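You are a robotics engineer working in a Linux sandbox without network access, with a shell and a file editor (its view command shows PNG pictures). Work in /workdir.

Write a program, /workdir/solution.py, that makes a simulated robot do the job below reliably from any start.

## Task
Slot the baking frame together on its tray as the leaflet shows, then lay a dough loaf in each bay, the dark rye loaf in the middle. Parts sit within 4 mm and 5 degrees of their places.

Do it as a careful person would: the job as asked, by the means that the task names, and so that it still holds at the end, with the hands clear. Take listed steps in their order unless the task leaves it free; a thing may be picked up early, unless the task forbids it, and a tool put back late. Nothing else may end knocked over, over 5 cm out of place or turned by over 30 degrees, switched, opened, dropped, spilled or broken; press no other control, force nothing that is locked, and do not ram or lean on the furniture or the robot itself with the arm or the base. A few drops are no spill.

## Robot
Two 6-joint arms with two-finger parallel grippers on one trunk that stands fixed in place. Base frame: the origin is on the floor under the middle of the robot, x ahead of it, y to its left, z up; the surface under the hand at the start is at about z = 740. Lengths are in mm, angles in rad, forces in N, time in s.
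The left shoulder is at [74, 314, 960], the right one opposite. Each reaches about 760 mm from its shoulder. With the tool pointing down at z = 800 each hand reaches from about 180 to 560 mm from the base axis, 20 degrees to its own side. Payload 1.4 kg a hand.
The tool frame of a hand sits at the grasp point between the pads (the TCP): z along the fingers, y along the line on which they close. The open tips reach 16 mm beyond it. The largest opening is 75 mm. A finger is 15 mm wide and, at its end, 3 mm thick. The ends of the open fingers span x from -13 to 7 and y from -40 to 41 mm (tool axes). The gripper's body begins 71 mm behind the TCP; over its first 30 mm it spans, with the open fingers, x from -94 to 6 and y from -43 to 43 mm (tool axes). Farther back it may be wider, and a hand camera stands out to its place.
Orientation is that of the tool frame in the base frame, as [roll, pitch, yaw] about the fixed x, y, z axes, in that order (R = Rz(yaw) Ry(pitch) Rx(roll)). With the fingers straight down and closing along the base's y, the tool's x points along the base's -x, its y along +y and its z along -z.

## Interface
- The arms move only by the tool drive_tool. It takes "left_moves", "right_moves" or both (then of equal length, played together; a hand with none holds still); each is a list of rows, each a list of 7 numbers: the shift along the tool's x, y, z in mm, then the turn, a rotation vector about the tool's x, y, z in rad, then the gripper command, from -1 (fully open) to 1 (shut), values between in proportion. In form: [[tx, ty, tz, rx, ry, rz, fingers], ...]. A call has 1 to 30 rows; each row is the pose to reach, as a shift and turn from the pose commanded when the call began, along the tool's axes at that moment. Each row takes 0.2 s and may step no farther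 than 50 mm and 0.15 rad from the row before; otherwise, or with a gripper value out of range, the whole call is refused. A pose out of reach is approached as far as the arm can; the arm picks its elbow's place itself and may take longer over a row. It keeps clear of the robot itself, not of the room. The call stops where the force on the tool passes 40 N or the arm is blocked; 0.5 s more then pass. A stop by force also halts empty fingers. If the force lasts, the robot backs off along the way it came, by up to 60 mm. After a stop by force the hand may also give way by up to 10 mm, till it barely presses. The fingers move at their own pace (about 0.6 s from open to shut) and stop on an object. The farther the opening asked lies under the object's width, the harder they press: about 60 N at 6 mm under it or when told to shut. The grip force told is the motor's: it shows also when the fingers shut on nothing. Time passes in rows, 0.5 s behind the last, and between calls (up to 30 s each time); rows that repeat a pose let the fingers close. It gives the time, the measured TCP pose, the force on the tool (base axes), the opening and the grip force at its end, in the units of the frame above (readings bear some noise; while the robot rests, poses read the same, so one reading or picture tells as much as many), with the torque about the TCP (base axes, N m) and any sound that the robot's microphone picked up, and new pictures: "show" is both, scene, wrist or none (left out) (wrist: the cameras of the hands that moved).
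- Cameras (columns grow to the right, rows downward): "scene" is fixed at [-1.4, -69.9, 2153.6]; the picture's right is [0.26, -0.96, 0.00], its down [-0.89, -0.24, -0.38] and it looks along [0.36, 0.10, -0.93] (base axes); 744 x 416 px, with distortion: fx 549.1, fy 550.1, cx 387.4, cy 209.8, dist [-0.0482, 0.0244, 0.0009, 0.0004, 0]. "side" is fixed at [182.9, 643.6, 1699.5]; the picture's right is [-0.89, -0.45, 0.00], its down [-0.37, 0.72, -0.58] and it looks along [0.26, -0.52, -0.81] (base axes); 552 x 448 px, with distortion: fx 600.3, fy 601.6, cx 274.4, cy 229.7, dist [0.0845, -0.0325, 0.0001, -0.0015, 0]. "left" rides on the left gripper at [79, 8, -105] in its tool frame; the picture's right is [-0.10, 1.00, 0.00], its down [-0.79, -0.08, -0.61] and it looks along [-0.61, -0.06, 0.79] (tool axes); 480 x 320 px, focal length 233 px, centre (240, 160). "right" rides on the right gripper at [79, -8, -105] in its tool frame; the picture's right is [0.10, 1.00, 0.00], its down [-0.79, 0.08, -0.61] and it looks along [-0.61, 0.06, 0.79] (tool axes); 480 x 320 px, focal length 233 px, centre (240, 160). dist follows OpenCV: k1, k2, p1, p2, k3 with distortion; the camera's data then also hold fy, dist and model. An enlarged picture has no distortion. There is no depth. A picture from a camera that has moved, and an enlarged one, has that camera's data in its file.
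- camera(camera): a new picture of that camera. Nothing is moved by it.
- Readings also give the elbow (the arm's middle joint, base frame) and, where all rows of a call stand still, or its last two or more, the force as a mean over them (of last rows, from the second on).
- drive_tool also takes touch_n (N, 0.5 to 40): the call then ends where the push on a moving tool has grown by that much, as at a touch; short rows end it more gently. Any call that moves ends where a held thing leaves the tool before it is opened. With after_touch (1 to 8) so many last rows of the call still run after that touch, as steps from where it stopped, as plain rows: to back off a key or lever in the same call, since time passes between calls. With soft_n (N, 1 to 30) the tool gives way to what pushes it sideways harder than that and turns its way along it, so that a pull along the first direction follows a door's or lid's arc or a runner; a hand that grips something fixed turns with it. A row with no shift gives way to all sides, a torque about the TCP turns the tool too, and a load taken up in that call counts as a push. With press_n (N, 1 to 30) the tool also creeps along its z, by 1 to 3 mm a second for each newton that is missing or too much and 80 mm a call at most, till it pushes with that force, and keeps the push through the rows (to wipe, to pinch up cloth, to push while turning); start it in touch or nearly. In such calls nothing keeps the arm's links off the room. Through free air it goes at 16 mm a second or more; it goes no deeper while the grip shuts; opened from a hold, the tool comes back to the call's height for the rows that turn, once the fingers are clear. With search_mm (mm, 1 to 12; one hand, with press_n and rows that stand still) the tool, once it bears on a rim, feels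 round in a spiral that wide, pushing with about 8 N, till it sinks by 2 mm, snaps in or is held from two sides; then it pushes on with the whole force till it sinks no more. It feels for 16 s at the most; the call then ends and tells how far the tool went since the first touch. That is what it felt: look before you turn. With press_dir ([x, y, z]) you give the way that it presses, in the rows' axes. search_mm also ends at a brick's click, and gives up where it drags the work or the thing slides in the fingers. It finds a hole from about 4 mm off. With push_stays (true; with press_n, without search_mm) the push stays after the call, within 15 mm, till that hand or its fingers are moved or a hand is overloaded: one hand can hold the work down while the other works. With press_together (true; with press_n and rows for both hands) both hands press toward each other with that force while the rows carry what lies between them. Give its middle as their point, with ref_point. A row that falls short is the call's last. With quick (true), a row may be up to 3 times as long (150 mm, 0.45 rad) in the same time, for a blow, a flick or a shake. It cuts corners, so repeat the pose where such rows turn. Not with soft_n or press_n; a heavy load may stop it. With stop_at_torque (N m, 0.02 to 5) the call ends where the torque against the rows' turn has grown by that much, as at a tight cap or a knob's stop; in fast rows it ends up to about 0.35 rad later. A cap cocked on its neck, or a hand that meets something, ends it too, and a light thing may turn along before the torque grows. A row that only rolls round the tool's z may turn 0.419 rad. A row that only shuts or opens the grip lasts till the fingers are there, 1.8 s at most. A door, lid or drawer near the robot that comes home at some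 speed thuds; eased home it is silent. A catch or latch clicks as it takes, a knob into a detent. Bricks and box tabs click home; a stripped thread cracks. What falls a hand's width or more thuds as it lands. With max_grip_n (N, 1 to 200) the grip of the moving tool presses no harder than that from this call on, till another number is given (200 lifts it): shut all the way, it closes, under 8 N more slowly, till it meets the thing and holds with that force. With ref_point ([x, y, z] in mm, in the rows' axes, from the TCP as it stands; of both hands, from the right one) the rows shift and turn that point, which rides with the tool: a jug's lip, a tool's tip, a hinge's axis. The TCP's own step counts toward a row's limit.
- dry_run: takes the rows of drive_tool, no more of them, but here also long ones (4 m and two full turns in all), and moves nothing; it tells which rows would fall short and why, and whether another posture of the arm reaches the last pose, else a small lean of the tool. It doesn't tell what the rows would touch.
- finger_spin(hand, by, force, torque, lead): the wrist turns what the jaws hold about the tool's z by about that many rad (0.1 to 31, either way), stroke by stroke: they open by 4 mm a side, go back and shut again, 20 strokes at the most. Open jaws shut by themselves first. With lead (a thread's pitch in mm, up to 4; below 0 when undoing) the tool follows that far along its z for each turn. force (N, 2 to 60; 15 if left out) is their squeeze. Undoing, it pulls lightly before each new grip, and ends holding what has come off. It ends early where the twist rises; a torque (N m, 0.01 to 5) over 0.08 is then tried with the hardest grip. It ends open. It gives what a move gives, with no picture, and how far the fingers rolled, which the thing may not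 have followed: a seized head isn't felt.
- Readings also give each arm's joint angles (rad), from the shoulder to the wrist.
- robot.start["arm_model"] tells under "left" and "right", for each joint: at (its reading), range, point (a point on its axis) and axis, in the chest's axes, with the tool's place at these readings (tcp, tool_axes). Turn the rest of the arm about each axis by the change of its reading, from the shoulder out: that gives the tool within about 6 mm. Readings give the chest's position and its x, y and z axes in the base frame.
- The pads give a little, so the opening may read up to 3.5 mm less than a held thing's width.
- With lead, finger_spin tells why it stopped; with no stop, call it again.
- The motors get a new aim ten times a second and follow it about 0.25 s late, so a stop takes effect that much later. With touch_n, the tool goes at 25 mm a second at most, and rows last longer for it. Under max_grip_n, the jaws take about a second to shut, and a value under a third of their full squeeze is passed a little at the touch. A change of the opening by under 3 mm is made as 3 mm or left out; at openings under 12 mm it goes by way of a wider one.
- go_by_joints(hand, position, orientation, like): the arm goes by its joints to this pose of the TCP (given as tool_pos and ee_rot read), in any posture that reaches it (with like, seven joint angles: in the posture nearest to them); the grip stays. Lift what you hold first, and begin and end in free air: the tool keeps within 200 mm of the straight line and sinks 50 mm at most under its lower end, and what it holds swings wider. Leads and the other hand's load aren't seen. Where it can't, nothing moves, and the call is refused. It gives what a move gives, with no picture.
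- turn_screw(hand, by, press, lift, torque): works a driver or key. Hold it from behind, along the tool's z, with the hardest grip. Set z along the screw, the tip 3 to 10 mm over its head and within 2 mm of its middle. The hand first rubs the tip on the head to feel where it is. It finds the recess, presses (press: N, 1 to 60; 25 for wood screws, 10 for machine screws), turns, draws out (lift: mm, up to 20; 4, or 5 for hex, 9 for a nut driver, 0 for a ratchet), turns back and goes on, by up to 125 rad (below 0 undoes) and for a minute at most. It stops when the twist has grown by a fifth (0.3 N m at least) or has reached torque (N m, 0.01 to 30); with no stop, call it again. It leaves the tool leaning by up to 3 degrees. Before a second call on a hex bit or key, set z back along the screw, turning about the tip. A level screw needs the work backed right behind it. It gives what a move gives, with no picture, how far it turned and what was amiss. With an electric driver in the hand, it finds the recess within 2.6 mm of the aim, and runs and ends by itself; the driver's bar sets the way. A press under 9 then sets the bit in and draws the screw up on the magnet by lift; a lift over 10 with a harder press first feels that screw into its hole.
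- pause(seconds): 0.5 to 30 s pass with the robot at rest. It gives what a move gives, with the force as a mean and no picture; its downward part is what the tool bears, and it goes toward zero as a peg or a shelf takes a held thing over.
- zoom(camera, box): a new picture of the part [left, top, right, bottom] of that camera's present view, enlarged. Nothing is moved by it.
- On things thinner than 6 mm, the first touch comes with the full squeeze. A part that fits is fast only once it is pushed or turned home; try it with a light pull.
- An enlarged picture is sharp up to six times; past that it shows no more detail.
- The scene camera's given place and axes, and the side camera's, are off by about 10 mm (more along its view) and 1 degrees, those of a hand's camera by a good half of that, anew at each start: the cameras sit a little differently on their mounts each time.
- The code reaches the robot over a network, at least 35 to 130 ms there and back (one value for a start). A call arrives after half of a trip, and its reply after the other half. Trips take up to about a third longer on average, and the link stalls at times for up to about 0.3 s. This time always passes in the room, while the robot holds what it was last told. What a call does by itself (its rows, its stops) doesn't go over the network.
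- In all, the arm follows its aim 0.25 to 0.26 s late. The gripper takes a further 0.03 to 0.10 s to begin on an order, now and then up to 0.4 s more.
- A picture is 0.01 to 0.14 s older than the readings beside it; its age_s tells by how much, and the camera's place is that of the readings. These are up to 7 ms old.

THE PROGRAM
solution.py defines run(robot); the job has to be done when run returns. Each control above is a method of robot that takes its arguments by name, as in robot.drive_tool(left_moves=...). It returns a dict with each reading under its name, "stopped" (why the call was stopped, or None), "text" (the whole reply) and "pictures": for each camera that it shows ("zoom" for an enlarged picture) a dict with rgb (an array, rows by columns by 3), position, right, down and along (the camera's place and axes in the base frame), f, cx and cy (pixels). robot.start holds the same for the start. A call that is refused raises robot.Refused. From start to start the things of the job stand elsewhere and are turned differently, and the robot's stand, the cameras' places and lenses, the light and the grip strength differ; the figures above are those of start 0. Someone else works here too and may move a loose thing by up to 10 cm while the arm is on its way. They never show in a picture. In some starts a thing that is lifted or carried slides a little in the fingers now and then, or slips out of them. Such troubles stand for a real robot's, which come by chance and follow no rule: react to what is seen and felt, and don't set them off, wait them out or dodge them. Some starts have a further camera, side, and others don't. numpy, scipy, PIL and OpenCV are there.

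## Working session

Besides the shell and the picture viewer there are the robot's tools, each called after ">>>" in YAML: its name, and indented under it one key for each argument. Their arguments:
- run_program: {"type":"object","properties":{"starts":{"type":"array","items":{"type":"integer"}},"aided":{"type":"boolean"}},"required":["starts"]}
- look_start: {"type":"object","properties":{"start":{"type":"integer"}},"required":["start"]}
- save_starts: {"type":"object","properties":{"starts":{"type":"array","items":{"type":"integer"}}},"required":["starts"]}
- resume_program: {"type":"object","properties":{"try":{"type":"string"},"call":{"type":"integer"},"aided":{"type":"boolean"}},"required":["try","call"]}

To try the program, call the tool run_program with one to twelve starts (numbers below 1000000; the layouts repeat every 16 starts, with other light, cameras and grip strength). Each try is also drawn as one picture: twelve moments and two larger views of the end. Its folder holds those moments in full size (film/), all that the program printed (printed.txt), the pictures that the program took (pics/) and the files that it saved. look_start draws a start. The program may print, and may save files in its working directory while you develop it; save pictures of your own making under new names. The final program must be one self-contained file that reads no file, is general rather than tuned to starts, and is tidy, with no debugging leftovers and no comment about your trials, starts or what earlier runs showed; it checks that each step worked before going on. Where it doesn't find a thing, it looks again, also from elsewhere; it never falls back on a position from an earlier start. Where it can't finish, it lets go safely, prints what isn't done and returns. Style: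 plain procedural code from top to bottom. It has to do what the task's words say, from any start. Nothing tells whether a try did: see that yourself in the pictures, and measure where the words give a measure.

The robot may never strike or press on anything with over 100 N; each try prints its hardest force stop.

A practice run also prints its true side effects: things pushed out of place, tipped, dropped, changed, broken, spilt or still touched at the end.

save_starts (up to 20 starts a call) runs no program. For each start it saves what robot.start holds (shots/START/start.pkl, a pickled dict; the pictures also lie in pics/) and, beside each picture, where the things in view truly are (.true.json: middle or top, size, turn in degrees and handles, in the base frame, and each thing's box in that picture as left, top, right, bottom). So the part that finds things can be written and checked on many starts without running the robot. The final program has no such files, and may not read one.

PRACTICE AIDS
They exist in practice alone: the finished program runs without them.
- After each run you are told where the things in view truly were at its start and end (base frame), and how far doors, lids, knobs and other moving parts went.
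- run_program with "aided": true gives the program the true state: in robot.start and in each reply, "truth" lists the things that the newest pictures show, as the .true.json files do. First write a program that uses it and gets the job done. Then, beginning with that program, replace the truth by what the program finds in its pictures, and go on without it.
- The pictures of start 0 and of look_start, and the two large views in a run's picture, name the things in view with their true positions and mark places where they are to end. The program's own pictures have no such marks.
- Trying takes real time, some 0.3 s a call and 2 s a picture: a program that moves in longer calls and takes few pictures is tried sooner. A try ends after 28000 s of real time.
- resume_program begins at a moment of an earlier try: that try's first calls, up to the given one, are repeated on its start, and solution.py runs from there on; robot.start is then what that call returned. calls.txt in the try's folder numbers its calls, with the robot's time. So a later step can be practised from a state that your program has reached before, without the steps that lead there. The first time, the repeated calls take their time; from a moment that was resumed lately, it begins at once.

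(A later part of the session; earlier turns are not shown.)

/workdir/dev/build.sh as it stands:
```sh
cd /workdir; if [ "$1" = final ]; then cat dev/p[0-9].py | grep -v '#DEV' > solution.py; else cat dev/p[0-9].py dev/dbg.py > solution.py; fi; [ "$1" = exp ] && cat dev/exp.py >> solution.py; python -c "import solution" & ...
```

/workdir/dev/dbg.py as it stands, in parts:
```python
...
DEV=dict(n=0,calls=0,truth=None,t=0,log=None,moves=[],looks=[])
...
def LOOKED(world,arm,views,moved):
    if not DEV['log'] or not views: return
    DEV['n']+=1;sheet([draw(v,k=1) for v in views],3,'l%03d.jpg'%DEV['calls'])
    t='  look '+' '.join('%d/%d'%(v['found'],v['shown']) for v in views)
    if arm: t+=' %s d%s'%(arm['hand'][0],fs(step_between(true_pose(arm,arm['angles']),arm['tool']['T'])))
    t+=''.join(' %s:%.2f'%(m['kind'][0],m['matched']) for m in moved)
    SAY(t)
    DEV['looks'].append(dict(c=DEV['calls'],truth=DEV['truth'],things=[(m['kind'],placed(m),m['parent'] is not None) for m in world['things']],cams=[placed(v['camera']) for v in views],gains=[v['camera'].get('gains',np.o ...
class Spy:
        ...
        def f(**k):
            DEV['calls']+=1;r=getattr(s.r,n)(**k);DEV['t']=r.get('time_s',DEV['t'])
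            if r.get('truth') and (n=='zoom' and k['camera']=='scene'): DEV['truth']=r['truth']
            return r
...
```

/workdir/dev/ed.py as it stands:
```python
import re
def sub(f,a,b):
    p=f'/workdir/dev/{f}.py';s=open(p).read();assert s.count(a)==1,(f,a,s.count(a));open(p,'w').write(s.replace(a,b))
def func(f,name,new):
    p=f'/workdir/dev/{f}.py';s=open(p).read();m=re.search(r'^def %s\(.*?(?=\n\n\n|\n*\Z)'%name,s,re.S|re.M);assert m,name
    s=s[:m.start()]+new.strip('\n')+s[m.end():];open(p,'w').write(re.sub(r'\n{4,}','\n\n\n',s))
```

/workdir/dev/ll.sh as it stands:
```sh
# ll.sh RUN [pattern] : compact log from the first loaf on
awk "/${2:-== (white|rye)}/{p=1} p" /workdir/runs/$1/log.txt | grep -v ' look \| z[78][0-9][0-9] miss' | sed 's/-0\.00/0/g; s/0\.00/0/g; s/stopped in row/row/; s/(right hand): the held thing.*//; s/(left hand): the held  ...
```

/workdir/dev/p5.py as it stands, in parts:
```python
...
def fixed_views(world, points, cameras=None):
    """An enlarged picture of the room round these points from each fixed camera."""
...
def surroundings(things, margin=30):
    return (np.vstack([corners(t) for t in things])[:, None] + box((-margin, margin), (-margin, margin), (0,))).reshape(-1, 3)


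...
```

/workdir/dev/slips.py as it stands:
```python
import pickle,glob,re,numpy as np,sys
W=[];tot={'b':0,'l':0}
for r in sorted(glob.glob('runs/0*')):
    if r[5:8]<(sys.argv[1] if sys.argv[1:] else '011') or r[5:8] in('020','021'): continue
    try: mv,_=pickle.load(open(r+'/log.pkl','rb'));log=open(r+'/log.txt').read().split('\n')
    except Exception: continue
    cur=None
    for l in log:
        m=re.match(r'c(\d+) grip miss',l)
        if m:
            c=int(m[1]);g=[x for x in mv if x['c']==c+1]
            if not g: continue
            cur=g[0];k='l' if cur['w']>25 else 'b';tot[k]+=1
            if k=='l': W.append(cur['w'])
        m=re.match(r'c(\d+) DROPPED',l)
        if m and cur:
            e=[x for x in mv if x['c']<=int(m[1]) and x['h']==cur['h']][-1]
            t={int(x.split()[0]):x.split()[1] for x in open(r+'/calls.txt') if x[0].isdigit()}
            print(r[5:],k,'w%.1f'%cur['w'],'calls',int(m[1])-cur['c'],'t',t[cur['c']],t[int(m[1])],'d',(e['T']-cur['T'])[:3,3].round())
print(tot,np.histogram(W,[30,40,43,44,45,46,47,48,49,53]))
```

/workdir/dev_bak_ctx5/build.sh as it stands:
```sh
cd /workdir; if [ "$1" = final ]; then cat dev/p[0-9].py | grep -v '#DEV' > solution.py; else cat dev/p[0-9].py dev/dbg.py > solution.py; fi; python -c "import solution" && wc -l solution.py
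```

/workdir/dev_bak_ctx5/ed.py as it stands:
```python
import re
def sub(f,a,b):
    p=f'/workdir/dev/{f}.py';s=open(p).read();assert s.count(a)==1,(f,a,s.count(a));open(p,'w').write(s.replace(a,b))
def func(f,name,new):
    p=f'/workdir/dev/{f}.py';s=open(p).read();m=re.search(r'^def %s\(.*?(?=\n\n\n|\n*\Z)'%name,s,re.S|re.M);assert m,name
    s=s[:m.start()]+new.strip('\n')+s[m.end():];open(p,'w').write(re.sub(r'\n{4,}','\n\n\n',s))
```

>>> run_program:
  starts: [140,141,142,143,144,150,155,153,146,138]

```text
start 140: the program crashed; ended at 716 s after 474 calls; force stops 0; side effects: none; picture: runs/027_start140/film.png
truly, at the start (base frame, mm): frame baking tray middle [478.0, -84.0, 748.0], turned -97.0 degrees; long frame side middle [646.0, -115.0, 767.0], turned -95.0 degrees; long frame side middle [690.0, -92.0, 767.0], turned -90.0 degrees; frame cross board middle [544.0, 129.0, 767.0], turned -2.0 degrees; frame cross board middle [565.0, 177.0, 767.0], turned 2.0 degrees; frame cross board middle [604.0, 248.0, 767.0], turned -5.0 degrees; frame cross board middle [513.0, 339.0, 767.0], turned 25.0 degrees; rye dough loaf middle [392.0, -478.0, 765.0], turned -80.0 degrees; white dough loaf middle [456.0, -342.0, 771.0], turned -77.0 degrees; white dough loaf middle [694.0, -362.0, 767.0], turned -107.0 degrees; floured loaf board middle [541.0, -398.0, 746.0], turned -84.0 degrees
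truly, at the end (base frame, mm): frame baking tray middle [478.0, -84.0, 748.0], turned -97.0 degrees; long frame side middle [542.0, -92.0, 771.0], turned -97.0 degrees; long frame side middle [416.0, -77.0, 771.0], turned -97.0 degrees; frame cross board middle [463.0, -216.0, 771.0], turned -7.0 degrees; frame cross board middle [484.0, -41.0, 771.0], turned -7.0 degrees; frame cross board middle [474.0, -128.0, 771.0], turned -7.0 degrees; frame cross board middle [495.0, 46.0, 771.0], turned -7.0 degrees; rye dough loaf middle [478.0, -84.0, 763.0], turned -9.0 degrees; white dough loaf middle [487.0, 3.0, 763.0], turned -7.0 degrees; white dough loaf middle [468.0, -172.0, 763.0], turned 173.0 degrees
calls 474 real 1228
Traceback (most recent call last):
  File "solution.py", line 2212, in run
    try: _run(Spy(robot))
         ~~~~^^^^^^^^^^^^
  File "solution.py", line 2150, in run
    assemble(world)
    ~~~~~~~~^^^^^^^
  File "solution.py", line 2102, in assemble
    inspect(world)
    ~~~~~~~^^^^^^^
  File "solution.py", line 2090, in inspect
    LOOKED(world, None, views + fixed_views(world, surroundings([tray])), [])  #DEV
    ~~~~~~^^^^^^^^^^^^^^^^^^^^^^^^^^^^^^^^^^^^^^^^^^^^^^^^^^^^^^^^^^^^^^^^^^^
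  File "solution.py", line 2195, in LOOKED
    t='  look '+' '.join('%d/%d'%(v['found'],v['shown']) for v in views)
                ~~~~~~~~^^^^^^^^^^^^^^^^^^^^^^^^^^^^^^^^^^^^^^^^^^^^^^^^
  File "solution.py", line 2195, in <genexpr>
    t='  look '+' '.join('%d/%d'%(v['found'],v['shown']) for v in views)
                                  ~^^^^^^^^^
KeyError: 'found'

start 141: the program crashed; ended at 547 s after 364 calls; force stops 0; side effects: none; picture: runs/027_start141/film.png
truly, at the start (base frame, mm): frame baking tray middle [314.0, -106.0, 748.0], turned -87.0 degrees; long frame side middle [473.0, -71.0, 767.0], turned -97.0 degrees; long frame side middle [580.0, -114.0, 767.0], turned -80.0 degrees; frame cross board middle [348.0, 122.0, 767.0], turned -9.0 degrees; frame cross board middle [401.0, 187.0, 767.0], turned -7.0 degrees; frame cross board middle [436.0, 245.0, 767.0], turned -1.0 degrees; frame cross board middle [364.0, 318.0, 767.0], turned -19.0 degrees; rye dough loaf middle [259.0, -450.0, 766.0], turned -11.0 degrees; white dough loaf middle [222.0, -350.0, 759.0], turned -87.0 degrees; white dough loaf middle [526.0, -433.0, 771.0], turned 142.0 degrees; floured loaf board middle [435.0, -460.0, 746.0], turned -109.0 degrees; baking frame leaflet middle [739.0, 9.0, 873.0], turned -94.0 degrees
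truly, at the end (base frame, mm): frame baking tray middle [314.0, -106.0, 748.0], turned -87.0 degrees; long frame side middle [381.0, -104.0, 771.0], turned -88.0 degrees; long frame side middle [254.0, -109.0, 771.0], turned -88.0 degrees; frame cross board middle [323.0, -238.0, 771.0], turned 3.0 degrees; frame cross board middle [316.0, -63.0, 771.0], turned 3.0 degrees; frame cross board middle [319.0, -151.0, 771.0], turned 3.0 degrees; frame cross board middle [313.0, 25.0, 771.0], turned 2.0 degrees; rye dough loaf middle [259.0, -450.0, 766.0], turned -11.0 degrees; white dough loaf middle [222.0, -350.0, 759.0], turned -87.0 degrees; white dough loaf middle [526.0, -433.0, 771.0], turned 142.0 degrees; floured loaf board middle [435.0, -460.0, 746.0], turned -109.0 degrees
calls 364 real 1008
Traceback (most recent call last):
  File "solution.py", line 2212, in run
    try: _run(Spy(robot))
         ~~~~^^^^^^^^^^^^
  File "solution.py", line 2150, in run
    assemble(world)
    ~~~~~~~~^^^^^^^
  File "solution.py", line 2112, in assemble
    inspect(world)
    ~~~~~~~^^^^^^^
  File "solution.py", line 2090, in inspect
    LOOKED(world, None, views + fixed_views(world, surroundings([tray])), [])  #DEV
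    ~~~~~~^^^^^^^^^^^^^^^^^^^^^^^^^^^^^^^^^^^^^^^^^^^^^^^^^^^^^^^^^^^^^^^^^^^
  File "solution.py", line 2195, in LOOKED
    t='  look '+' '.join('%d/%d'%(v['found'],v['shown']) for v in views)
                ~~~~~~~~^^^^^^^^^^^^^^^^^^^^^^^^^^^^^^^^^^^^^^^^^^^^^^^^
  File "solution.py", line 2195, in <genexpr>
    t='  look '+' '.join('%d/%d'%(v['found'],v['shown']) for v in views)
                                  ~^^^^^^^^^
KeyError: 'found'

start 142: the program crashed; ended at 784 s after 478 calls; force stops 0; side effects: none; picture: runs/027_start142/film.png
truly, at the start (base frame, mm): frame baking tray middle [424.0, 68.0, 748.0], turned -81.0 degrees; long frame side middle [594.0, 77.0, 767.0], turned -93.0 degrees; long frame side middle [671.0, 54.0, 767.0], turned -81.0 degrees; frame cross board middle [577.0, 282.0, 767.0], turned 1.0 degrees; frame cross board middle [543.0, 340.0, 767.0], turned -8.0 degrees; frame cross board middle [463.0, 397.0, 767.0], turned -1.0 degrees; frame cross board middle [518.0, 471.0, 767.0], turned 10.0 degrees; rye dough loaf middle [369.0, -354.0, 771.0], turned 107.0 degrees; white dough loaf middle [454.0, -293.0, 771.0], turned -96.0 degrees; white dough loaf middle [615.0, -287.0, 766.0], turned -131.0 degrees; floured loaf board middle [454.0, -293.0, 746.0], turned -91.0 degrees
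truly, at the end (base frame, mm): frame baking tray middle [424.0, 68.0, 748.0], turned -81.0 degrees; long frame side middle [488.0, 77.0, 771.0], turned -82.0 degrees; long frame side middle [362.0, 59.0, 771.0], turned -82.0 degrees; frame cross board middle [406.0, 198.0, 771.0], turned 8.0 degrees; frame cross board middle [419.0, 111.0, 772.0], turned 8.0 degrees; frame cross board middle [431.0, 25.0, 771.0], turned 8.0 degrees; frame cross board middle [444.0, -63.0, 771.0], turned 8.0 degrees; rye dough loaf middle [424.0, 67.0, 763.0], turned -172.0 degrees; white dough loaf middle [411.0, 154.0, 763.0], turned -173.0 degrees; white dough loaf middle [437.0, -19.0, 763.0], turned -172.0 degrees; floured loaf board middle [454.0, -293.0, 746.0], turned -91.0 degrees
calls 478 real 1294
Traceback (most recent call last):
  File "solution.py", line 2212, in run
    try: _run(Spy(robot))
         ~~~~^^^^^^^^^^^^
  File "solution.py", line 2150, in run
    assemble(world)
    ~~~~~~~~^^^^^^^
  File "solution.py", line 2102, in assemble
    inspect(world)
    ~~~~~~~^^^^^^^
  File "solution.py", line 2090, in inspect
    LOOKED(world, None, views + fixed_views(world, surroundings([tray])), [])  #DEV
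    ~~~~~~^^^^^^^^^^^^^^^^^^^^^^^^^^^^^^^^^^^^^^^^^^^^^^^^^^^^^^^^^^^^^^^^^^^
  File "solution.py", line 2195, in LOOKED
    t='  look '+' '.join('%d/%d'%(v['found'],v['shown']) for v in views)
                ~~~~~~~~^^^^^^^^^^^^^^^^^^^^^^^^^^^^^^^^^^^^^^^^^^^^^^^^
  File "solution.py", line 2195, in <genexpr>
    t='  look '+' '.join('%d/%d'%(v['found'],v['shown']) for v in views)
                                  ~^^^^^^^^^
KeyError: 'found'

start 143: the program crashed; ended at 1020 s after 616 calls; force stops 0; side effects: none; picture: runs/027_start143/film.png
truly, at the start (base frame, mm): frame baking tray middle [430.0, -109.0, 748.0], turned 73.0 degrees; long frame side middle [597.0, -112.0, 767.0], turned -90.0 degrees; long frame side middle [649.0, -72.0, 767.0], turned -94.0 degrees; frame cross board middle [508.0, 132.0, 767.0], turned 3.0 degrees; frame cross board middle [495.0, 188.0, 767.0], turned -9.0 degrees; frame cross board middle [511.0, 250.0, 767.0], turned -7.0 degrees; frame cross board middle [512.0, 322.0, 767.0], turned 7.0 degrees; rye dough loaf middle [314.0, -384.0, 759.0], turned -92.0 degrees; white dough loaf middle [577.0, -395.0, 771.0], turned 114.0 degrees; white dough loaf middle [691.0, -371.0, 759.0], turned 166.0 degrees; floured loaf board middle [508.0, -417.0, 746.0], turned -82.0 degrees
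truly, at the end (base frame, mm): frame baking tray middle [430.0, -109.0, 748.0], turned 73.0 degrees; long frame side middle [490.0, -129.0, 771.0], turned -107.0 degrees; long frame side middle [369.0, -91.0, 771.0], turned -107.0 degrees; frame cross board middle [390.0, -236.0, 772.0], turned -17.0 degrees; frame cross board middle [416.0, -153.0, 772.0], turned -17.0 degrees; frame cross board middle [443.0, -68.0, 771.0], turned -17.0 degrees; frame cross board middle [469.0, 16.0, 771.0], turned -17.0 degrees; rye dough loaf middle [429.0, -110.0, 763.0], turned -18.0 degrees; white dough loaf middle [402.0, -194.0, 763.0], turned -17.0 degrees; white dough loaf middle [691.0, -371.0, 759.0], turned 166.0 degrees; floured loaf board middle [507.0, -417.0, 746.0], turned -82.0 degrees
calls 616 real 1539
Traceback (most recent call last):
  File "solution.py", line 2212, in run
    try: _run(Spy(robot))
         ~~~~^^^^^^^^^^^^
  File "solution.py", line 2150, in run
    assemble(world)
    ~~~~~~~~^^^^^^^
  File "solution.py", line 2102, in assemble
    inspect(world)
    ~~~~~~~^^^^^^^
  File "solution.py", line 2090, in inspect
    LOOKED(world, None, views + fixed_views(world, surroundings([tray])), [])  #DEV
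    ~~~~~~^^^^^^^^^^^^^^^^^^^^^^^^^^^^^^^^^^^^^^^^^^^^^^^^^^^^^^^^^^^^^^^^^^^
  File "solution.py", line 2195, in LOOKED
    t='  look '+' '.join('%d/%d'%(v['found'],v['shown']) for v in views)
                ~~~~~~~~^^^^^^^^^^^^^^^^^^^^^^^^^^^^^^^^^^^^^^^^^^^^^^^^
  File "solution.py", line 2195, in <genexpr>
    t='  look '+' '.join('%d/%d'%(v['found'],v['shown']) for v in views)
                                  ~^^^^^^^^^
KeyError: 'found'

start 144: the program crashed; ended at 679 s after 442 calls; force stops 0; side effects: none; picture: runs/027_start144/film.png
truly, at the start (base frame, mm): frame baking tray middle [451.0, 9.0, 748.0], turned -95.0 degrees; long frame side middle [605.0, 34.0, 767.0], turned -92.0 degrees; long frame side middle [651.0, 73.0, 767.0], turned -88.0 degrees; frame cross board middle [465.0, 236.0, 767.0], turned 2.0 degrees; frame cross board middle [426.0, 304.0, 767.0], turned 0.0 degrees; frame cross board middle [476.0, 346.0, 767.0], turned 4.0 degrees; frame cross board middle [486.0, 422.0, 767.0], turned 18.0 degrees; rye dough loaf middle [386.0, -242.0, 771.0], turned -83.0 degrees; white dough loaf middle [543.0, -290.0, 771.0], turned 139.0 degrees; white dough loaf middle [703.0, -278.0, 759.0], turned 150.0 degrees; floured loaf board middle [515.0, -283.0, 746.0], turned -86.0 degrees
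truly, at the end (base frame, mm): frame baking tray middle [451.0, 9.0, 748.0], turned -95.0 degrees; long frame side middle [515.0, 3.0, 771.0], turned -95.0 degrees; long frame side middle [389.0, 15.0, 771.0], turned -95.0 degrees; frame cross board middle [448.0, -35.0, 771.0], turned -6.0 degrees; frame cross board middle [440.0, -122.0, 771.0], turned -6.0 degrees; frame cross board middle [457.0, 53.0, 771.0], turned -6.0 degrees; frame cross board middle [464.0, 140.0, 771.0], turned -6.0 degrees; rye dough loaf middle [386.0, -242.0, 771.0], turned -83.0 degrees; white dough loaf middle [458.0, 97.0, 763.0], turned 174.0 degrees; white dough loaf middle [703.0, -278.0, 759.0], turned 150.0 degrees
calls 442 real 1168
Traceback (most recent call last):
  File "solution.py", line 2212, in run
    try: _run(Spy(robot))
         ~~~~^^^^^^^^^^^^
  File "solution.py", line 2150, in run
    assemble(world)
    ~~~~~~~~^^^^^^^
  File "solution.py", line 2112, in assemble
    inspect(world)
    ~~~~~~~^^^^^^^
  File "solution.py", line 2090, in inspect
    LOOKED(world, None, views + fixed_views(world, surroundings([tray])), [])  #DEV
    ~~~~~~^^^^^^^^^^^^^^^^^^^^^^^^^^^^^^^^^^^^^^^^^^^^^^^^^^^^^^^^^^^^^^^^^^^
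  File "solution.py", line 2195, in LOOKED
    t='  look '+' '.join('%d/%d'%(v['found'],v['shown']) for v in views)
                ~~~~~~~~^^^^^^^^^^^^^^^^^^^^^^^^^^^^^^^^^^^^^^^^^^^^^^^^
  File "solution.py", line 2195, in <genexpr>
    t='  look '+' '.join('%d/%d'%(v['found'],v['shown']) for v in views)
                                  ~^^^^^^^^^
KeyError: 'found'

start 150: the program crashed; ended at 806 s after 522 calls; force stops 0; side effects: none; picture: runs/027_start150/film.png
truly, at the start (base frame, mm): frame baking tray middle [464.0, -71.0, 748.0], turned -90.0 degrees; long frame side middle [609.0, -122.0, 767.0], turned -91.0 degrees; long frame side middle [647.0, -77.0, 767.0], turned -91.0 degrees; frame cross board middle [428.0, 139.0, 767.0], turned 1.0 degrees; frame cross board middle [537.0, 195.0, 767.0], turned 1.0 degrees; frame cross board middle [544.0, 252.0, 767.0], turned 5.0 degrees; frame cross board middle [533.0, 313.0, 767.0], turned 13.0 degrees; rye dough loaf middle [354.0, -498.0, 771.0], turned 105.0 degrees; white dough loaf middle [469.0, -427.0, 771.0], turned -77.0 degrees; white dough loaf middle [635.0, -387.0, 759.0], turned -76.0 degrees; floured loaf board middle [469.0, -427.0, 746.0], turned -72.0 degrees
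truly, at the end (base frame, mm): frame baking tray middle [464.0, -71.0, 748.0], turned -90.0 degrees; long frame side middle [529.0, -71.0, 771.0], turned -90.0 degrees; long frame side middle [402.0, -71.0, 771.0], turned -90.0 degrees; frame cross board middle [465.0, -203.0, 771.0], turned 0.0 degrees; frame cross board middle [465.0, -115.0, 772.0], turned 0.0 degrees; frame cross board middle [465.0, -27.0, 772.0], turned 0.0 degrees; frame cross board middle [466.0, 61.0, 772.0], turned 0.0 degrees; rye dough loaf middle [464.0, -71.0, 763.0], turned -180.0 degrees; white dough loaf middle [463.0, 17.0, 763.0], turned 2.0 degrees; white dough loaf middle [463.0, -159.0, 763.0], turned -180.0 degrees; floured loaf board middle [469.0, -428.0, 746.0], turned -72.0 degrees
calls 522 real 1338
Traceback (most recent call last):
  File "solution.py", line 2212, in run
    try: _run(Spy(robot))
         ~~~~^^^^^^^^^^^^
  File "solution.py", line 2150, in run
    assemble(world)
    ~~~~~~~~^^^^^^^
  File "solution.py", line 2102, in assemble
    inspect(world)
    ~~~~~~~^^^^^^^
  File "solution.py", line 2090, in inspect
    LOOKED(world, None, views + fixed_views(world, surroundings([tray])), [])  #DEV
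    ~~~~~~^^^^^^^^^^^^^^^^^^^^^^^^^^^^^^^^^^^^^^^^^^^^^^^^^^^^^^^^^^^^^^^^^^^
  File "solution.py", line 2195, in LOOKED
    t='  look '+' '.join('%d/%d'%(v['found'],v['shown']) for v in views)
                ~~~~~~~~^^^^^^^^^^^^^^^^^^^^^^^^^^^^^^^^^^^^^^^^^^^^^^^^
  File "solution.py", line 2195, in <genexpr>
    t='  look '+' '.join('%d/%d'%(v['found'],v['shown']) for v in views)
                                  ~^^^^^^^^^
KeyError: 'found'

start 155: the program crashed; ended at 679 s after 408 calls; force stops 0; side effects: none; picture: runs/027_start155/film.png
truly, at the start (base frame, mm): frame baking tray middle [307.0, -78.0, 748.0], turned -93.0 degrees; long frame side middle [473.0, -95.0, 767.0], turned -81.0 degrees; long frame side middle [543.0, -47.0, 767.0], turned -89.0 degrees; frame cross board middle [304.0, 168.0, 767.0], turned 15.0 degrees; frame cross board middle [365.0, 231.0, 767.0], turned -9.0 degrees; frame cross board middle [341.0, 297.0, 767.0], turned -2.0 degrees; frame cross board middle [279.0, 385.0, 767.0], turned 37.0 degrees; rye dough loaf middle [162.0, -447.0, 759.0], turned 2.0 degrees; white dough loaf middle [309.0, -290.0, 766.0], turned -174.0 degrees; white dough loaf middle [447.0, -437.0, 771.0], turned 55.0 degrees; floured loaf board middle [344.0, -388.0, 746.0], turned -83.0 degrees
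truly, at the end (base frame, mm): frame baking tray middle [307.0, -78.0, 748.0], turned -93.0 degrees; long frame side middle [370.0, -82.0, 771.0], turned -93.0 degrees; long frame side middle [244.0, -75.0, 771.0], turned -93.0 degrees; frame cross board middle [300.0, -210.0, 772.0], turned -3.0 degrees; frame cross board middle [309.0, -35.0, 771.0], turned -3.0 degrees; frame cross board middle [304.0, -123.0, 772.0], turned -3.0 degrees; frame cross board middle [314.0, 53.0, 771.0], turned -3.0 degrees; rye dough loaf middle [308.0, -78.0, 763.0], turned -4.0 degrees; white dough loaf middle [315.0, 5.0, 763.0], turned 178.0 degrees; white dough loaf middle [303.0, -166.0, 763.0], turned -4.0 degrees; floured loaf board middle [347.0, -391.0, 746.0], turned -85.0 degrees
calls 408 real 1142
Traceback (most recent call last):
  File "solution.py", line 2212, in run
    try: _run(Spy(robot))
         ~~~~^^^^^^^^^^^^
  File "solution.py", line 2150, in run
    assemble(world)
    ~~~~~~~~^^^^^^^
  File "solution.py", line 2102, in assemble
    inspect(world)
    ~~~~~~~^^^^^^^
  File "solution.py", line 2090, in inspect
    LOOKED(world, None, views + fixed_views(world, surroundings([tray])), [])  #DEV
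    ~~~~~~^^^^^^^^^^^^^^^^^^^^^^^^^^^^^^^^^^^^^^^^^^^^^^^^^^^^^^^^^^^^^^^^^^^
  File "solution.py", line 2195, in LOOKED
    t='  look '+' '.join('%d/%d'%(v['found'],v['shown']) for v in views)
                ~~~~~~~~^^^^^^^^^^^^^^^^^^^^^^^^^^^^^^^^^^^^^^^^^^^^^^^^
  File "solution.py", line 2195, in <genexpr>
    t='  look '+' '.join('%d/%d'%(v['found'],v['shown']) for v in views)
                                  ~^^^^^^^^^
KeyError: 'found'

start 153: the program crashed; ended at 1323 s after 772 calls; force stops 0; side effects: none; picture: runs/027_start153/film.png
truly, at the start (base frame, mm): frame baking tray middle [492.0, 57.0, 748.0], turned -101.0 degrees; long frame side middle [659.0, 72.0, 767.0], turned -90.0 degrees; long frame side middle [704.0, 71.0, 767.0], turned -92.0 degrees; frame cross board middle [480.0, 270.0, 767.0], turned 0.0 degrees; frame cross board middle [557.0, 330.0, 767.0], turned -13.0 degrees; frame cross board middle [550.0, 382.0, 767.0], turned 3.0 degrees; frame cross board middle [469.0, 433.0, 767.0], turned 9.0 degrees; rye dough loaf middle [433.0, -232.0, 771.0], turned -126.0 degrees; white dough loaf middle [661.0, -195.0, 771.0], turned 7.0 degrees; white dough loaf middle [680.0, -320.0, 771.0], turned 17.0 degrees; floured loaf board middle [559.0, -260.0, 746.0], turned -98.0 degrees
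truly, at the end (base frame, mm): frame baking tray middle [492.0, 57.0, 748.0], turned -101.0 degrees; long frame side middle [554.0, 46.0, 771.0], turned -100.0 degrees; long frame side middle [429.0, 69.0, 771.0], turned -100.0 degrees; frame cross board middle [484.0, 14.0, 771.0], turned -10.0 degrees; frame cross board middle [468.0, -72.0, 771.0], turned -10.0 degrees; frame cross board middle [515.0, 187.0, 771.0], turned -10.0 degrees; frame cross board middle [500.0, 100.0, 772.0], turned -10.0 degrees; rye dough loaf middle [491.0, 58.0, 763.0], turned -10.0 degrees; white dough loaf middle [509.0, 143.0, 763.0], turned -10.0 degrees; white dough loaf middle [474.0, -28.0, 763.0], turned -9.0 degrees
calls 772 real 1830
Traceback (most recent call last):
  File "solution.py", line 2212, in run
    try: _run(Spy(robot))
         ~~~~^^^^^^^^^^^^
  File "solution.py", line 2150, in run
    assemble(world)
    ~~~~~~~~^^^^^^^
  File "solution.py", line 2102, in assemble
    inspect(world)
    ~~~~~~~^^^^^^^
  File "solution.py", line 2090, in inspect
    LOOKED(world, None, views + fixed_views(world, surroundings([tray])), [])  #DEV
    ~~~~~~^^^^^^^^^^^^^^^^^^^^^^^^^^^^^^^^^^^^^^^^^^^^^^^^^^^^^^^^^^^^^^^^^^^
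  File "solution.py", line 2195, in LOOKED
    t='  look '+' '.join('%d/%d'%(v['found'],v['shown']) for v in views)
                ~~~~~~~~^^^^^^^^^^^^^^^^^^^^^^^^^^^^^^^^^^^^^^^^^^^^^^^^
  File "solution.py", line 2195, in <genexpr>
    t='  look '+' '.join('%d/%d'%(v['found'],v['shown']) for v in views)
                                  ~^^^^^^^^^
KeyError: 'found'

start 146: the program crashed; ended at 551 s after 373 calls; force stops 0; side effects: none; picture: runs/027_start146/film.png
truly, at the start (base frame, mm): frame baking tray middle [434.0, 7.0, 748.0], turned -87.0 degrees; long frame side middle [586.0, -40.0, 767.0], turned -96.0 degrees; long frame side middle [665.0, -44.0, 767.0], turned -77.0 degrees; frame cross board middle [525.0, 231.0, 767.0], turned -11.0 degrees; frame cross board middle [493.0, 283.0, 767.0], turned 6.0 degrees; frame cross board middle [489.0, 346.0, 767.0], turned -7.0 degrees; frame cross board middle [490.0, 427.0, 767.0], turned -22.0 degrees; rye dough loaf middle [411.0, -289.0, 771.0], turned 58.0 degrees; white dough loaf middle [531.0, -311.0, 771.0], turned -92.0 degrees; white dough loaf middle [712.0, -313.0, 759.0], turned 133.0 degrees; floured loaf board middle [531.0, -311.0, 746.0], turned -87.0 degrees
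truly, at the end (base frame, mm): frame baking tray middle [434.0, 7.0, 748.0], turned -87.0 degrees; long frame side middle [498.0, 9.0, 771.0], turned -87.0 degrees; long frame side middle [371.0, 3.0, 771.0], turned -87.0 degrees; frame cross board middle [428.0, 138.0, 772.0], turned 3.0 degrees; frame cross board middle [437.0, -38.0, 772.0], turned 3.0 degrees; frame cross board middle [440.0, -126.0, 771.0], turned 3.0 degrees; frame cross board middle [433.0, 50.0, 772.0], turned 3.0 degrees; rye dough loaf middle [411.0, -289.0, 771.0], turned 58.0 degrees; white dough loaf middle [531.0, -311.0, 771.0], turned -92.0 degrees; white dough loaf middle [712.0, -313.0, 759.0], turned 133.0 degrees
calls 373 real 1000
Traceback (most recent call last):
  File "solution.py", line 2212, in run
    try: _run(Spy(robot))
         ~~~~^^^^^^^^^^^^
  File "solution.py", line 2150, in run
    assemble(world)
    ~~~~~~~~^^^^^^^
  File "solution.py", line 2112, in assemble
    inspect(world)
    ~~~~~~~^^^^^^^
  File "solution.py", line 2090, in inspect
    LOOKED(world, None, views + fixed_views(world, surroundings([tray])), [])  #DEV
    ~~~~~~^^^^^^^^^^^^^^^^^^^^^^^^^^^^^^^^^^^^^^^^^^^^^^^^^^^^^^^^^^^^^^^^^^^
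  File "solution.py", line 2195, in LOOKED
    t='  look '+' '.join('%d/%d'%(v['found'],v['shown']) for v in views)
                ~~~~~~~~^^^^^^^^^^^^^^^^^^^^^^^^^^^^^^^^^^^^^^^^^^^^^^^^
  File "solution.py", line 2195, in <genexpr>
    t='  look '+' '.join('%d/%d'%(v['found'],v['shown']) for v in views)
                                  ~^^^^^^^^^
KeyError: 'found'

start 138: the program crashed; ended at 482 s after 307 calls; force stops 0; side effects: none; picture: runs/027_start138/film.png
truly, at the start (base frame, mm): frame baking tray middle [369.0, -30.0, 748.0], turned -88.0 degrees; long frame side middle [499.0, -71.0, 767.0], turned -90.0 degrees; long frame side middle [539.0, -8.0, 767.0], turned -86.0 degrees; frame cross board middle [426.0, 176.0, 767.0], turned -1.0 degrees; frame cross board middle [383.0, 236.0, 767.0], turned -2.0 degrees; frame cross board middle [316.0, 285.0, 767.0], turned 2.0 degrees; frame cross board middle [398.0, 368.0, 767.0], turned 19.0 degrees; rye dough loaf middle [286.0, -309.0, 771.0], turned 141.0 degrees; white dough loaf middle [419.0, -330.0, 771.0], turned 13.0 degrees; white dough loaf middle [482.0, -445.0, 771.0], turned 102.0 degrees; floured loaf board middle [398.0, -379.0, 746.0], turned -88.0 degrees; baking frame leaflet middle [713.0, -117.0, 873.0], turned -103.0 degrees
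truly, at the end (base frame, mm): frame baking tray middle [369.0, -30.0, 748.0], turned -88.0 degrees; long frame side middle [433.0, -29.0, 771.0], turned -88.0 degrees; long frame side middle [306.0, -33.0, 771.0], turned -88.0 degrees; frame cross board middle [374.0, -163.0, 771.0], turned 2.0 degrees; frame cross board middle [368.0, 13.0, 771.0], turned 2.0 degrees; frame cross board middle [371.0, -75.0, 771.0], turned 2.0 degrees; frame cross board middle [366.0, 101.0, 772.0], turned 2.0 degrees; rye dough loaf middle [286.0, -309.0, 771.0], turned 141.0 degrees; white dough loaf middle [419.0, -330.0, 771.0], turned 13.0 degrees; white dough loaf middle [482.0, -445.0, 771.0], turned 102.0 degrees; floured loaf board middle [398.0, -379.0, 746.0], turned -88.0 degrees
calls 307 real 917
Traceback (most recent call last):
  File "solution.py", line 2212, in run
    try: _run(Spy(robot))
         ~~~~^^^^^^^^^^^^
  File "solution.py", line 2150, in run
    assemble(world)
    ~~~~~~~~^^^^^^^
  File "solution.py", line 2112, in assemble
    inspect(world)
    ~~~~~~~^^^^^^^
  File "solution.py", line 2090, in inspect
    LOOKED(world, None, views + fixed_views(world, surroundings([tray])), [])  #DEV
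    ~~~~~~^^^^^^^^^^^^^^^^^^^^^^^^^^^^^^^^^^^^^^^^^^^^^^^^^^^^^^^^^^^^^^^^^^^
  File "solution.py", line 2195, in LOOKED
    t='  look '+' '.join('%d/%d'%(v['found'],v['shown']) for v in views)
                ~~~~~~~~^^^^^^^^^^^^^^^^^^^^^^^^^^^^^^^^^^^^^^^^^^^^^^^^
  File "solution.py", line 2195, in <genexpr>
    t='  look '+' '.join('%d/%d'%(v['found'],v['shown']) for v in views)
                                  ~^^^^^^^^^
KeyError: 'found'
```

```bash
cd /workdir && cat > /tmp/e6.py <<'EOF'
exec(open('/workdir/dev/ed.py').read())
sub('p7','''        LOOKED(world, None, views + fixed_views(world, surroundings([tray])), [])  #DEV
''','')
EOF
python /tmp/e6.py; sh dev/build.sh; sh dev/ll.sh 027_start143 "== white -88" 200; sh dev/ll.sh 027_start153 "== white" 170; for s in 141 144 146 138; do echo $s; grep -A12 '== drag' runs/027_start$s/log.txt | grep -v ' look' | cut -c1-110; grep before runs/027_start$s/log.txt | cut -c1-130; done
```

```text
2216 solution.py

c561   white -88 R0(u3 t-0); gm 1.1; in hand [0.9 -0 -1.5 | 0 -2.7 0.1] w46.0; left at [1 0.2 0 | 0 0 -0.7]; before l(-1.3 -0.8 -0.3) l(-0.6 -0.7 -0.3) c(0.5 1.9 -0.3) c(0.1 0.7 -0.3) c(-0.9 1 -0.4) c


c361   white 88 X;
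c374   detour R18(u9 t32) (402 -66.6 799.0) yaw 168.0; gm 1.1; in hand [2 0 -2.6 | 0 0.4 -0.9] w45.2; left at [-0.8 -0.1 0.9 | -2.8 4 -4.2];
c403   white 88 L1(u6 t16); gm 1.5; in hand [0 -0 0.1 | 0 1.4 -0.2] w45.8; left at [0.8 -0.5 -0 | 0 0 0.0];
c439   rye 0 X;
c448   detour L13(u3 t-0 l-36) (420 280 740.0) yaw 22.5; gm 1.6; STOPPED row 12; DROPPED width 15.0; SEARCH; found rye 1 0.8 (479.7 -142.8 745.9) yaw 170.6 tilt 2.6 -2.6;
c482   turn over R4(u-20 t8 l12) (510 -260 752.0) yaw 157.5; gm 1.3; lost rye 0.3 35/105; found rye 0.7 0.7 (587 -229.6 746.0) yaw 34.6 tilt 0.7 -1.6; examined white 188/
c531   turn over R3(u28 t32) (480 -260 752.0) yaw 135.0; gm 1.5; STOPPED row 10; DROPPED width 15.2; found rye 0.8 0.6 (551.5 -269.3 744.6) yaw 35.4 tilt -1.1 -2.4; exami
c561   turn over R3(u-19 t16) (540 -260 752.0) yaw 22.5; gm 1.6; examined rye 173/202 (547.4 -253.7 751.8) yaw 25.6 tilt 0.7 -9.7; hover -0.9;
c603   rye 0 X;
c612   detour R18(u5 t8) (402.3 -67.4 799.0) yaw 168.2; gm 1.8; in hand [-2 0.1 0.1 | -0 1.5 -1.8] w43.6; left at [2.3 4.5 -1.3 | 5.9 -0 0.6];
c639   rye 0 L1(u6 t16); gm 0.9; in hand [2.8 -0.1 1.7 | 0 -2.4 -0.9] w42.8; left at [0.5 -0.2 -0 | 0 0 0.1];
c679   white -88 X;
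c689   detour R5(u9 t32) (540 -290 752.0) yaw 157.5; gm 0.4; in hand [-0.7 -0.1 -4 | 0 1.1 1.6] w45.6; left at [0.1 2.4 0.2 | 6.7 0.6 -0.5];
c718   white -88 R1(u6 t16); gm 2.2; in hand [3.3 0 -2.9 | 0 -1.9 -0.3] w44.8; left at [0.3 -0.8 -0 | 0 0 0.8]; before l(1.4 0.2 0.8) l(0.1 0.4 0.7) c(-1.3 -0.4 0.7) c(-0

141
c307 == drag L0(u20 t-8)[4.9 0.3 0.0 | -0.00 0.00 0.52]
c316 grip miss 1.3
c325 z745 miss 2.0 [1.1 0.9 -1.0 | 0.09 0.52 -0.23]
c332 z745 miss 1.7 [0.7 1.1 -0.6 | 0.54 0.15 -0.33]
c336 z745 miss 1.1 [0.5 0.9 -0.4 | 0.48 0.08 -0.09]
c348 before  l(-1.6 1.1 -0.4) l(-1.6 1.9 -0.5) c(3.0 1.9 0.3) c(2.2 1.3 0.2) c(1.9 1.0 0.2) c(0.4 1.2 -0.1) w(
c348 before  l(-1.6 1.1 -0.4) l(-1.6 1.9 -0.5) c(3.0 1.9 0.3) c(2.2 1.3 0.2) c(1.9 1.0 0.2) c(0.4 1.2 -0.1) w(inf inf inf) r(inf i
144
c385 == drag L2(u40 t-0)[-2.7 -0.4 -0.0 | -0.01 0.00 -0.10]
c396 grip miss 2.1
c406 z744 miss 1.5 [1.3 0.2 -1.6 | 0.68 -0.31 -0.10]
c415 z744 miss 1.1 [0.9 0.3 -1.5 | 0.59 -0.21 -0.03]
c426 before  l(-0.1 -1.5 0.1) l(-0.2 -0.8 0.0) c(-1.6 0.2 0.2) c(-1.8 0.0 0.2) c(-1.7 0.1 0.0) c(-1.0 0.3 -0.0
c426 before  l(-0.1 -1.5 0.1) l(-0.2 -0.8 0.0) c(-1.6 0.2 0.2) c(-1.8 0.0 0.2) c(-1.7 0.1 0.0) c(-1.0 0.3 -0.0) w(1.5 0.1 0.4) r(i
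146
c308 == drag R0(u20 t-0)[-3.1 5.0 -0.0 | 0.02 -0.01 0.16]
c317 grip miss 1.1
c329 stray cross 129/209 -> 172/220 [-0.6 -1.9 -0.0 | -0.00 -0.00 -0.05]
c329 z744 miss 2.9 [-1.0 2.4 -1.0 | -0.12 -0.04 -0.09]
c339 z745 miss 1.3 [-0.6 1.1 -0.8 | -0.04 -0.06 -0.02]
c348 z745 miss 1.1 [-0.5 0.7 -0.6 | -0.13 -0.07 -0.04]
c359 before  l(-0.7 -1.5 -0.2) l(-0.6 -1.2 -0.1) c(-0.6 1.4 -0.0) c(-2.0 0.4 0.0) c(-2.1 0.8 -0.1) c(-2.3 0.3 -0.1) w(inf inf inf)
138
c254 == drag R0(u20 t-0)[-0.2 2.4 -0.0 | 0.04 -0.00 -0.34]
c263 grip miss 1.1
c275 z744 miss 1.9 [-0.7 -1.2 -1.2 | -0.07 0.40 -0.28]
c282 z744 miss 1.0 [-0.3 -0.6 -1.2 | 0.12 0.33 -0.11]
c293 before  l(-1.0 -0.3 -0.1) l(-0.6 0.2 -0.1) c(0.8 0.8 -0.3) c(-0.4 1.3 -0.2) c(-0.4 0.9 -0.2) c(-0.8 0.4 -
c293 before  l(-1.0 -0.3 -0.1) l(-0.6 0.2 -0.1) c(0.8 0.8 -0.3) c(-0.4 1.3 -0.2) c(-0.4 0.9 -0.2) c(-0.8 0.4 -0.2) w(inf inf inf) 
```

```bash
cd /workdir && grep found runs/027_start143/log.txt | cut -c1-90 | tail -8; sh dev/ll.sh 027_start143 "== white" 420; grep before runs/027_start{143,155,140,142,150,153}/log.txt | cut -c15-220; sh dev/ll.sh 027_start155 "== white" 260
```

```text
c8 found white 1.31 0.80 (580.0 -409.9 746.2) yaw 113.72 tilt -0.3 0.4
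c8 found white 1.06 0.80 (690.1 -384.5 745.6) yaw 163.14 tilt 2.6 1.2
c322 found white 1.32 0.80 (582.5 -410.5 746.7) yaw 113.56 tilt 0.1 -0.3
c351 found white 1.36 0.80 (595.7 -408.0 747.3) yaw 103.59 tilt -0.4 0.9
c384 found white 1.15 0.79 (607.8 -174.5 746.4) yaw 2.19 tilt -1.5 -1.0
c415 found white 1.05 0.80 (547.9 -191.9 745.9) yaw 56.19 tilt -2.1 0.0
c447 found white 1.17 0.79 (580.7 -119.7 746.8) yaw 49.12 tilt -4.1 1.1
c479 found white 1.11 0.79 (635.4 -50.1 746.3) yaw 13.81 tilt -2.0 0.5

c281   white 88 R1(u6 t16); gm 13.8; SEARCH;
c302   white 88 R7(u8 t24); gm 1.2; STOPPED row 6; DROPPED width 21.3; SEARCH; found white 1.3 0.8 (582.5 -410.5 746.7) yaw 113.5 tilt 0.1 -0.3; examined white 193/205 (581.4 -409.3 749.7) yaw 113.3 tilt -1.4 -1.4; hover -3.1;
c332   white 88 R11(u5 t8); gm 2.4; STOPPED row 11; DROPPED width 16.7; SEARCH; found white 1.3 0.8 (595.7 -408 747.3) yaw 103.5 tilt -0.4 0.9; examined white 175/200 (595.6 -407.4 749.3) yaw 104.1 tilt -1.8 -2.9; hover -3.8;
c361   white 88 R3(u3 t-0); gm 1.7; STOPPED row 23; PUT FAILED; DROPPED width 0.0; SEARCH; found white 1.1 0.7 (607.8 -174.5 746.4) yaw 2.1 tilt -1.5 -1.0; examined white 188/194 (607.8 -173 747.2) yaw 2 tilt -0.8 0.8; hover 6.7;
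c394   turn over R2(u25 t16) (600 -230 740.0) yaw 67.5; gm 2.5; STOPPED row 14; DROPPED width 14.4; found white 1 0.8 (547.9 -191.9 745.9) yaw 56.1 tilt -2.1 0.0; examined white 183/191 (545 -189.1 747.5) yaw 56.5 tilt 0.2 10.3; hover 7.1;
c425   turn over R1(u-20 t8) (570 -200 740.0) yaw 67.5; gm 4.3; STOPPED row 11; DROPPED width 23.2; found white 1.1 0.7 (580.7 -119.7 746.8) yaw 49.1 tilt -4.1 1.1; examined white 185/189 (581.1 -118.3 746.8) yaw 52 tilt 0.1 2.8; hover 6.7;
c457   turn over R5(u-19 t16 l-12) (600 -110 740.0) yaw 67.5; gm 1.8; STOPPED row 16; DROPPED width 13.3; found white 1.1 0.7 (635.4 -50.1 746.3) yaw 13.8 tilt -2 0.5; examined white 178/179 (635.5 -47.3 746.4) yaw 14.5 tilt -0.3 9.4; hover 5.9;
c489   turn over R3(u28 t32) (480 -410 752.0) yaw 22.5; gm 1.8; examined white 197/208 (491.9 -409.6 750.4) yaw 21.1 tilt -1.4 -4.7; hover -2.5;
c528   rye 0 R0(u3 t-0); gm 0.8; in hand [0.1 -0.1 -0.3 | 0 -0.1 0.0] w45.6; left at [1.8 0.4 0 | 0 0 -0.1];
c561   white -88 R0(u3 t-0); gm 1.1; in hand [0.9 -0 -1.5 | 0 -2.7 0.1] w46.0; left at [1 0.2 0 | 0 0 -0.7]; before l(-1.3 -0.8 -0.3) l(-0.6 -0.7 -0.3) c(0.5 1.9 -0.3) c(0.1 0.7 -0.3) c(-0.9 1 -0.4) c(-1.6 0.7 -0.3) w(inf inf inf) r(0.9 1.4 -0.7) w(1 1.2 -0.;

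143/log.txt:c599 before  l(-1.3 -0.8 -0.3) l(-0.6 -0.7 -0.3) c(0.5 1.9 -0.3) c(0.1 0.7 -0.3) c(-0.9 1.0 -0.4) c(-1.6 0.7 -0.3) w(inf inf inf) r(0.9 1.4 -0.7) w(1.0 1.2 -0.9)
155/log.txt:c392 before  l(-0.5 -0.0 -0.0) l(-0.0 0.3 -0.0) c(0.0 0.5 -0.1) c(0.2 0.2 -0.6) c(0.4 0.1 -0.1) c(-0.0 0.3 0.0) w(-3.9 3.0 0.7) r(-1.2 -0.3 -0.4) w(0.9 1.1 -1.8)
140/log.txt:c458 before  l(-0.8 -1.7 -0.2) l(0.6 -1.7 -0.2) c(-1.0 0.3 -0.7) c(-1.6 0.3 -0.6) c(-1.8 0.4 -0.6) c(-2.3 0.3 -0.7) w(0.3 0.6 -1.7) r(-0.4 -0.5 -2.2) w(-0.5 0.5 -0.4)
142/log.txt:c462 before  l(-1.1 -1.4 -0.5) l(-0.4 -0.7 -0.5) c(0.4 1.6 -0.3) c(-0.7 0.8 -0.3) c(-1.4 1.1 -0.3) c(-1.9 0.7 -0.3) w(-0.6 1.7 -0.9) r(0.8 0.9 0.1) w(0.2 0.7 -0.7)
150/log.txt:c506 before  l(0.1 -1.4 -0.2) l(0.5 -1.0 -0.3) c(-0.2 -0.0 -0.1) c(-0.6 -0.2 -0.2) c(-0.9 -0.2 -0.2) c(-1.5 -0.5 -0.2) w(0.4 0.2 1.9) r(0.6 0.0 0.2) w(1.1 -0.4 -0.1)
153/log.txt:c756 before  l(1.4 0.2 0.8) l(0.1 0.4 0.7) c(-1.3 -0.4 0.7) c(-0.5 -0.4 0.5) c(0.6 -1.1 0.5) c(1.8 -0.6 0.5) w(-0.6 -0.4 0.4) r(0.6 -0.7 0.5) w(0.5 -1.4 1.5)

c247   white 88 R0(u3 t-0); gm 0.6; in hand [-0.9 -0.1 2.3 | 0 3.3 0.0] w45.1; left at [-2.9 2.9 0 | 0 0 1.8];
c281   rye 0 X;
c290   detour R25(u-10 t-39 l6) (300 -410 752.0) yaw 45.0; gm 2.8; in hand [-0.6 0.4 -1.5 | -0 -3.1 -1.0] w45.1; left at [1.1 -1.9 1 | -0.2 -1.9 -1.1];
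c320   rye 0 R0(u3 t-0); gm 1.3; in hand [-2 0.1 0.4 | -0 2.1 0.1] w45.1; left at [-1.8 -0.3 0 | 0 0 0.6];
c357   white -88 R0(u3 t-0); gm 1.8; in hand [0.6 -0 -0.1 | 0 -1.8 -0.5] w45.1; left at [1 0.9 0 | 0 0 -1.5]; before l(-0.5 -0 -0.0) l(-0 0.3 -0.0) c(0 0.5 -0.1) c(0.2 0.2 -0.6) c(0.4 0.1 -0.1) c(-0 0.3 0.0) w(-3.9 3 0.7) r(-1.2 -0.3 -0.4) w(0.9 1.1 -1.8);
```

```bash
cd /workdir; cat > /tmp/s1.py <<'EOF'
import pickle,re,numpy as np,sys,glob
for r in sys.argv[1:]:
    r='runs/'+r;mv,_=pickle.load(open(r+'/log.pkl','rb'));log=open(r+'/log.txt').read()
    t={int(x.split()[0]):float(x.split()[1]) for x in open(r+'/calls.txt') if x[0].isdigit()}
    for c in map(int,re.findall(r'c(\d+) grip miss',log)):
        g=[x for x in mv if c<x['c']<c+9]
        if not 30<g[0]['w']<54: continue
        print(r[14:],c,' '.join('w%.1f(%.1fs %d,%d)'%(x['w'],t[x['c']]-t[g[0]['c']],np.linalg.norm((x['T']-g[0]['T'])[:2,3]),(x['T']-g[0]['T'])[2,3]) for x in g[:4]))
EOF
python /tmp/s1.py 027_start143 027_start153; python dev/slips.py 022 | cut -c1-100; head -3 runs/027_start143/calls.txt | cut -c1-200
```

```text
143 312 w45.6(0.0s 0,0) w21.3(2.7s 6,48) w27.4(2.7s 1023,192) w21.3(2.7s 6,48)
143 342 w44.5(0.0s 0,0) w16.7(3.9s 5,103) w27.4(3.9s 1032,187) w16.7(3.9s 5,103)
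143 370 w44.5(0.0s 0,0) w44.5(3.8s 13,98) w30.8(9.2s 281,100) w27.4(9.2s 1039,191)
143 406 w44.1(0.0s 0,0) w14.4(4.5s 2,107) w27.4(4.5s 826,194) w14.4(4.5s 2,107)
143 438 w42.9(0.0s 0,0) w23.2(3.5s 1,89) w27.4(3.5s 814,191) w23.2(3.5s 1,89)
143 469 w43.7(0.0s 0,0) w13.3(4.9s 1,133) w27.4(4.9s 770,196) w13.3(4.9s 1,133)
143 499 w42.9(0.0s 0,0) w42.9(5.4s 3,152) w42.9(10.8s 430,158) w42.9(16.6s 429,70)
143 537 w45.6(0.0s 0,0) w45.6(4.0s 2,104) w45.6(9.2s 294,109) w45.6(14.4s 296,57)
143 571 w46.0(0.0s 0,0) w46.0(3.8s 0,97) w46.0(7.8s 222,96) w46.0(13.0s 223,43)
153 386 w45.2(0.0s 0,0) w45.2(3.6s 3,92) w45.2(7.6s 288,91) w45.2(10.6s 290,76)
153 416 w45.8(0.0s 0,0) w45.8(2.6s 1,49) w45.8(6.0s 225,48) w45.8(11.1s 223,0)
153 460 w43.6(0.0s 0,0) w43.8(3.8s 1,100) w15.0(7.9s 193,110) w15.0(7.9s 193,110)
153 492 w42.2(0.0s 0,0) w42.2(5.2s 0,154) w42.2(8.2s 151,138) w42.2(13.6s 152,60)
153 542 w42.4(0.0s 0,0) w15.2(3.7s 6,71) w27.0(3.7s 887,183) w15.2(3.7s 6,71)
153 574 w42.4(0.0s 0,0) w42.4(4.8s 16,142) w42.4(8.9s 42,122) w42.4(14.1s 43,49)
153 622 w43.6(0.0s 0,0) w43.6(3.8s 0,92) w43.6(7.6s 234,94) w43.6(11.0s 234,74)
153 652 w42.8(0.0s 0,0) w42.8(2.6s 2,45) w42.8(5.2s 147,49) w42.8(10.2s 145,1)
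153 701 w45.6(0.0s 0,0) w45.6(4.0s 5,89) w45.6(7.4s 115,93) w45.6(12.4s 118,27)
153 729 w44.8(0.0s 0,0) w44.8(3.7s 1,97) w44.8(7.6s 259,96) w44.8(12.8s 259,40)
022_start108 l w41.6 calls 1 t 657.3 660.8 d [ 8.  1. 89.]
022_start118 b w11.5 calls 1 t 265.4 268.8 d [ 1.  2. 84.]
022_start118 l w48.4 calls 2 t 801.1 808.1 d [-21. 149.  96.]
022_start118 l w36.3 calls 1 t 848.7 851.3 d [ 4.  3. 23.]
025_start137 l w43.9 calls 2 t 721.4 728.1 d [  3.  54. 113.]
026_start1 l w45.1 calls 14 t 121.9 149.6 d [118. 541.  26.]
027_start143 l w45.6 calls 1 t 475.7 478.4 d [ 6. -1. 49.]
027_start143 l w44.5 calls 1 t 527.8 531.7 d [ -5.   2. 103.]
027_start143 l w44.5 calls 6 t 578.9 594.9 d [-135.  373.   95.]
027_start143 l w44.1 calls 1 t 647.0 651.5 d [  2.  -1. 108.]
027_start143 l w42.9 calls 1 t 703.2 706.7 d [-1. -2. 89.]
027_start143 l w43.7 calls 1 t 758.6 763.5 d [  1.   0. 133.]
027_start153 l w43.6 calls 2 t 763.5 771.4 d [  4. 194. 110.]
027_start153 l w42.4 calls 1 t 935.2 938.9 d [ 7.  1. 71.]
{'b': 197, 'l': 138} (array([ 2, 13, 11, 22, 69, 14,  0,  1,  0]), array([30, 40, 43, 44, 45, 46, 47
1 0.8 s go_by_joints
2 4.0 s drive_tool
3 4.8 s go_by_joints
```

```bash
cd /workdir; ls runs | head -30 | tr '\n' ' '; grep -l -i 'max_grip' runs/00*/solution.py | head; grep -h -o 'max_grip_n=[A-Za-z0-9_.]*' runs/00*/solution.py | sort | uniq -c
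```

```text
002_start1 003_start0 004_start0 005_start0 007_start0 007_start5 008_start1 008_start11 008_start12 008_start18 008_start25 008_start29 008_start3 008_start31 008_start4 008_start5003 008_start6 008_start8 009_start10 010_start10 011_start1 011_start12 012_start0 012_start11 012_start17 012_start2 012_start28 012_start9 013_start32 013_start34 runs/009_start10/solution.py
      1 max_grip_n=4.5
```

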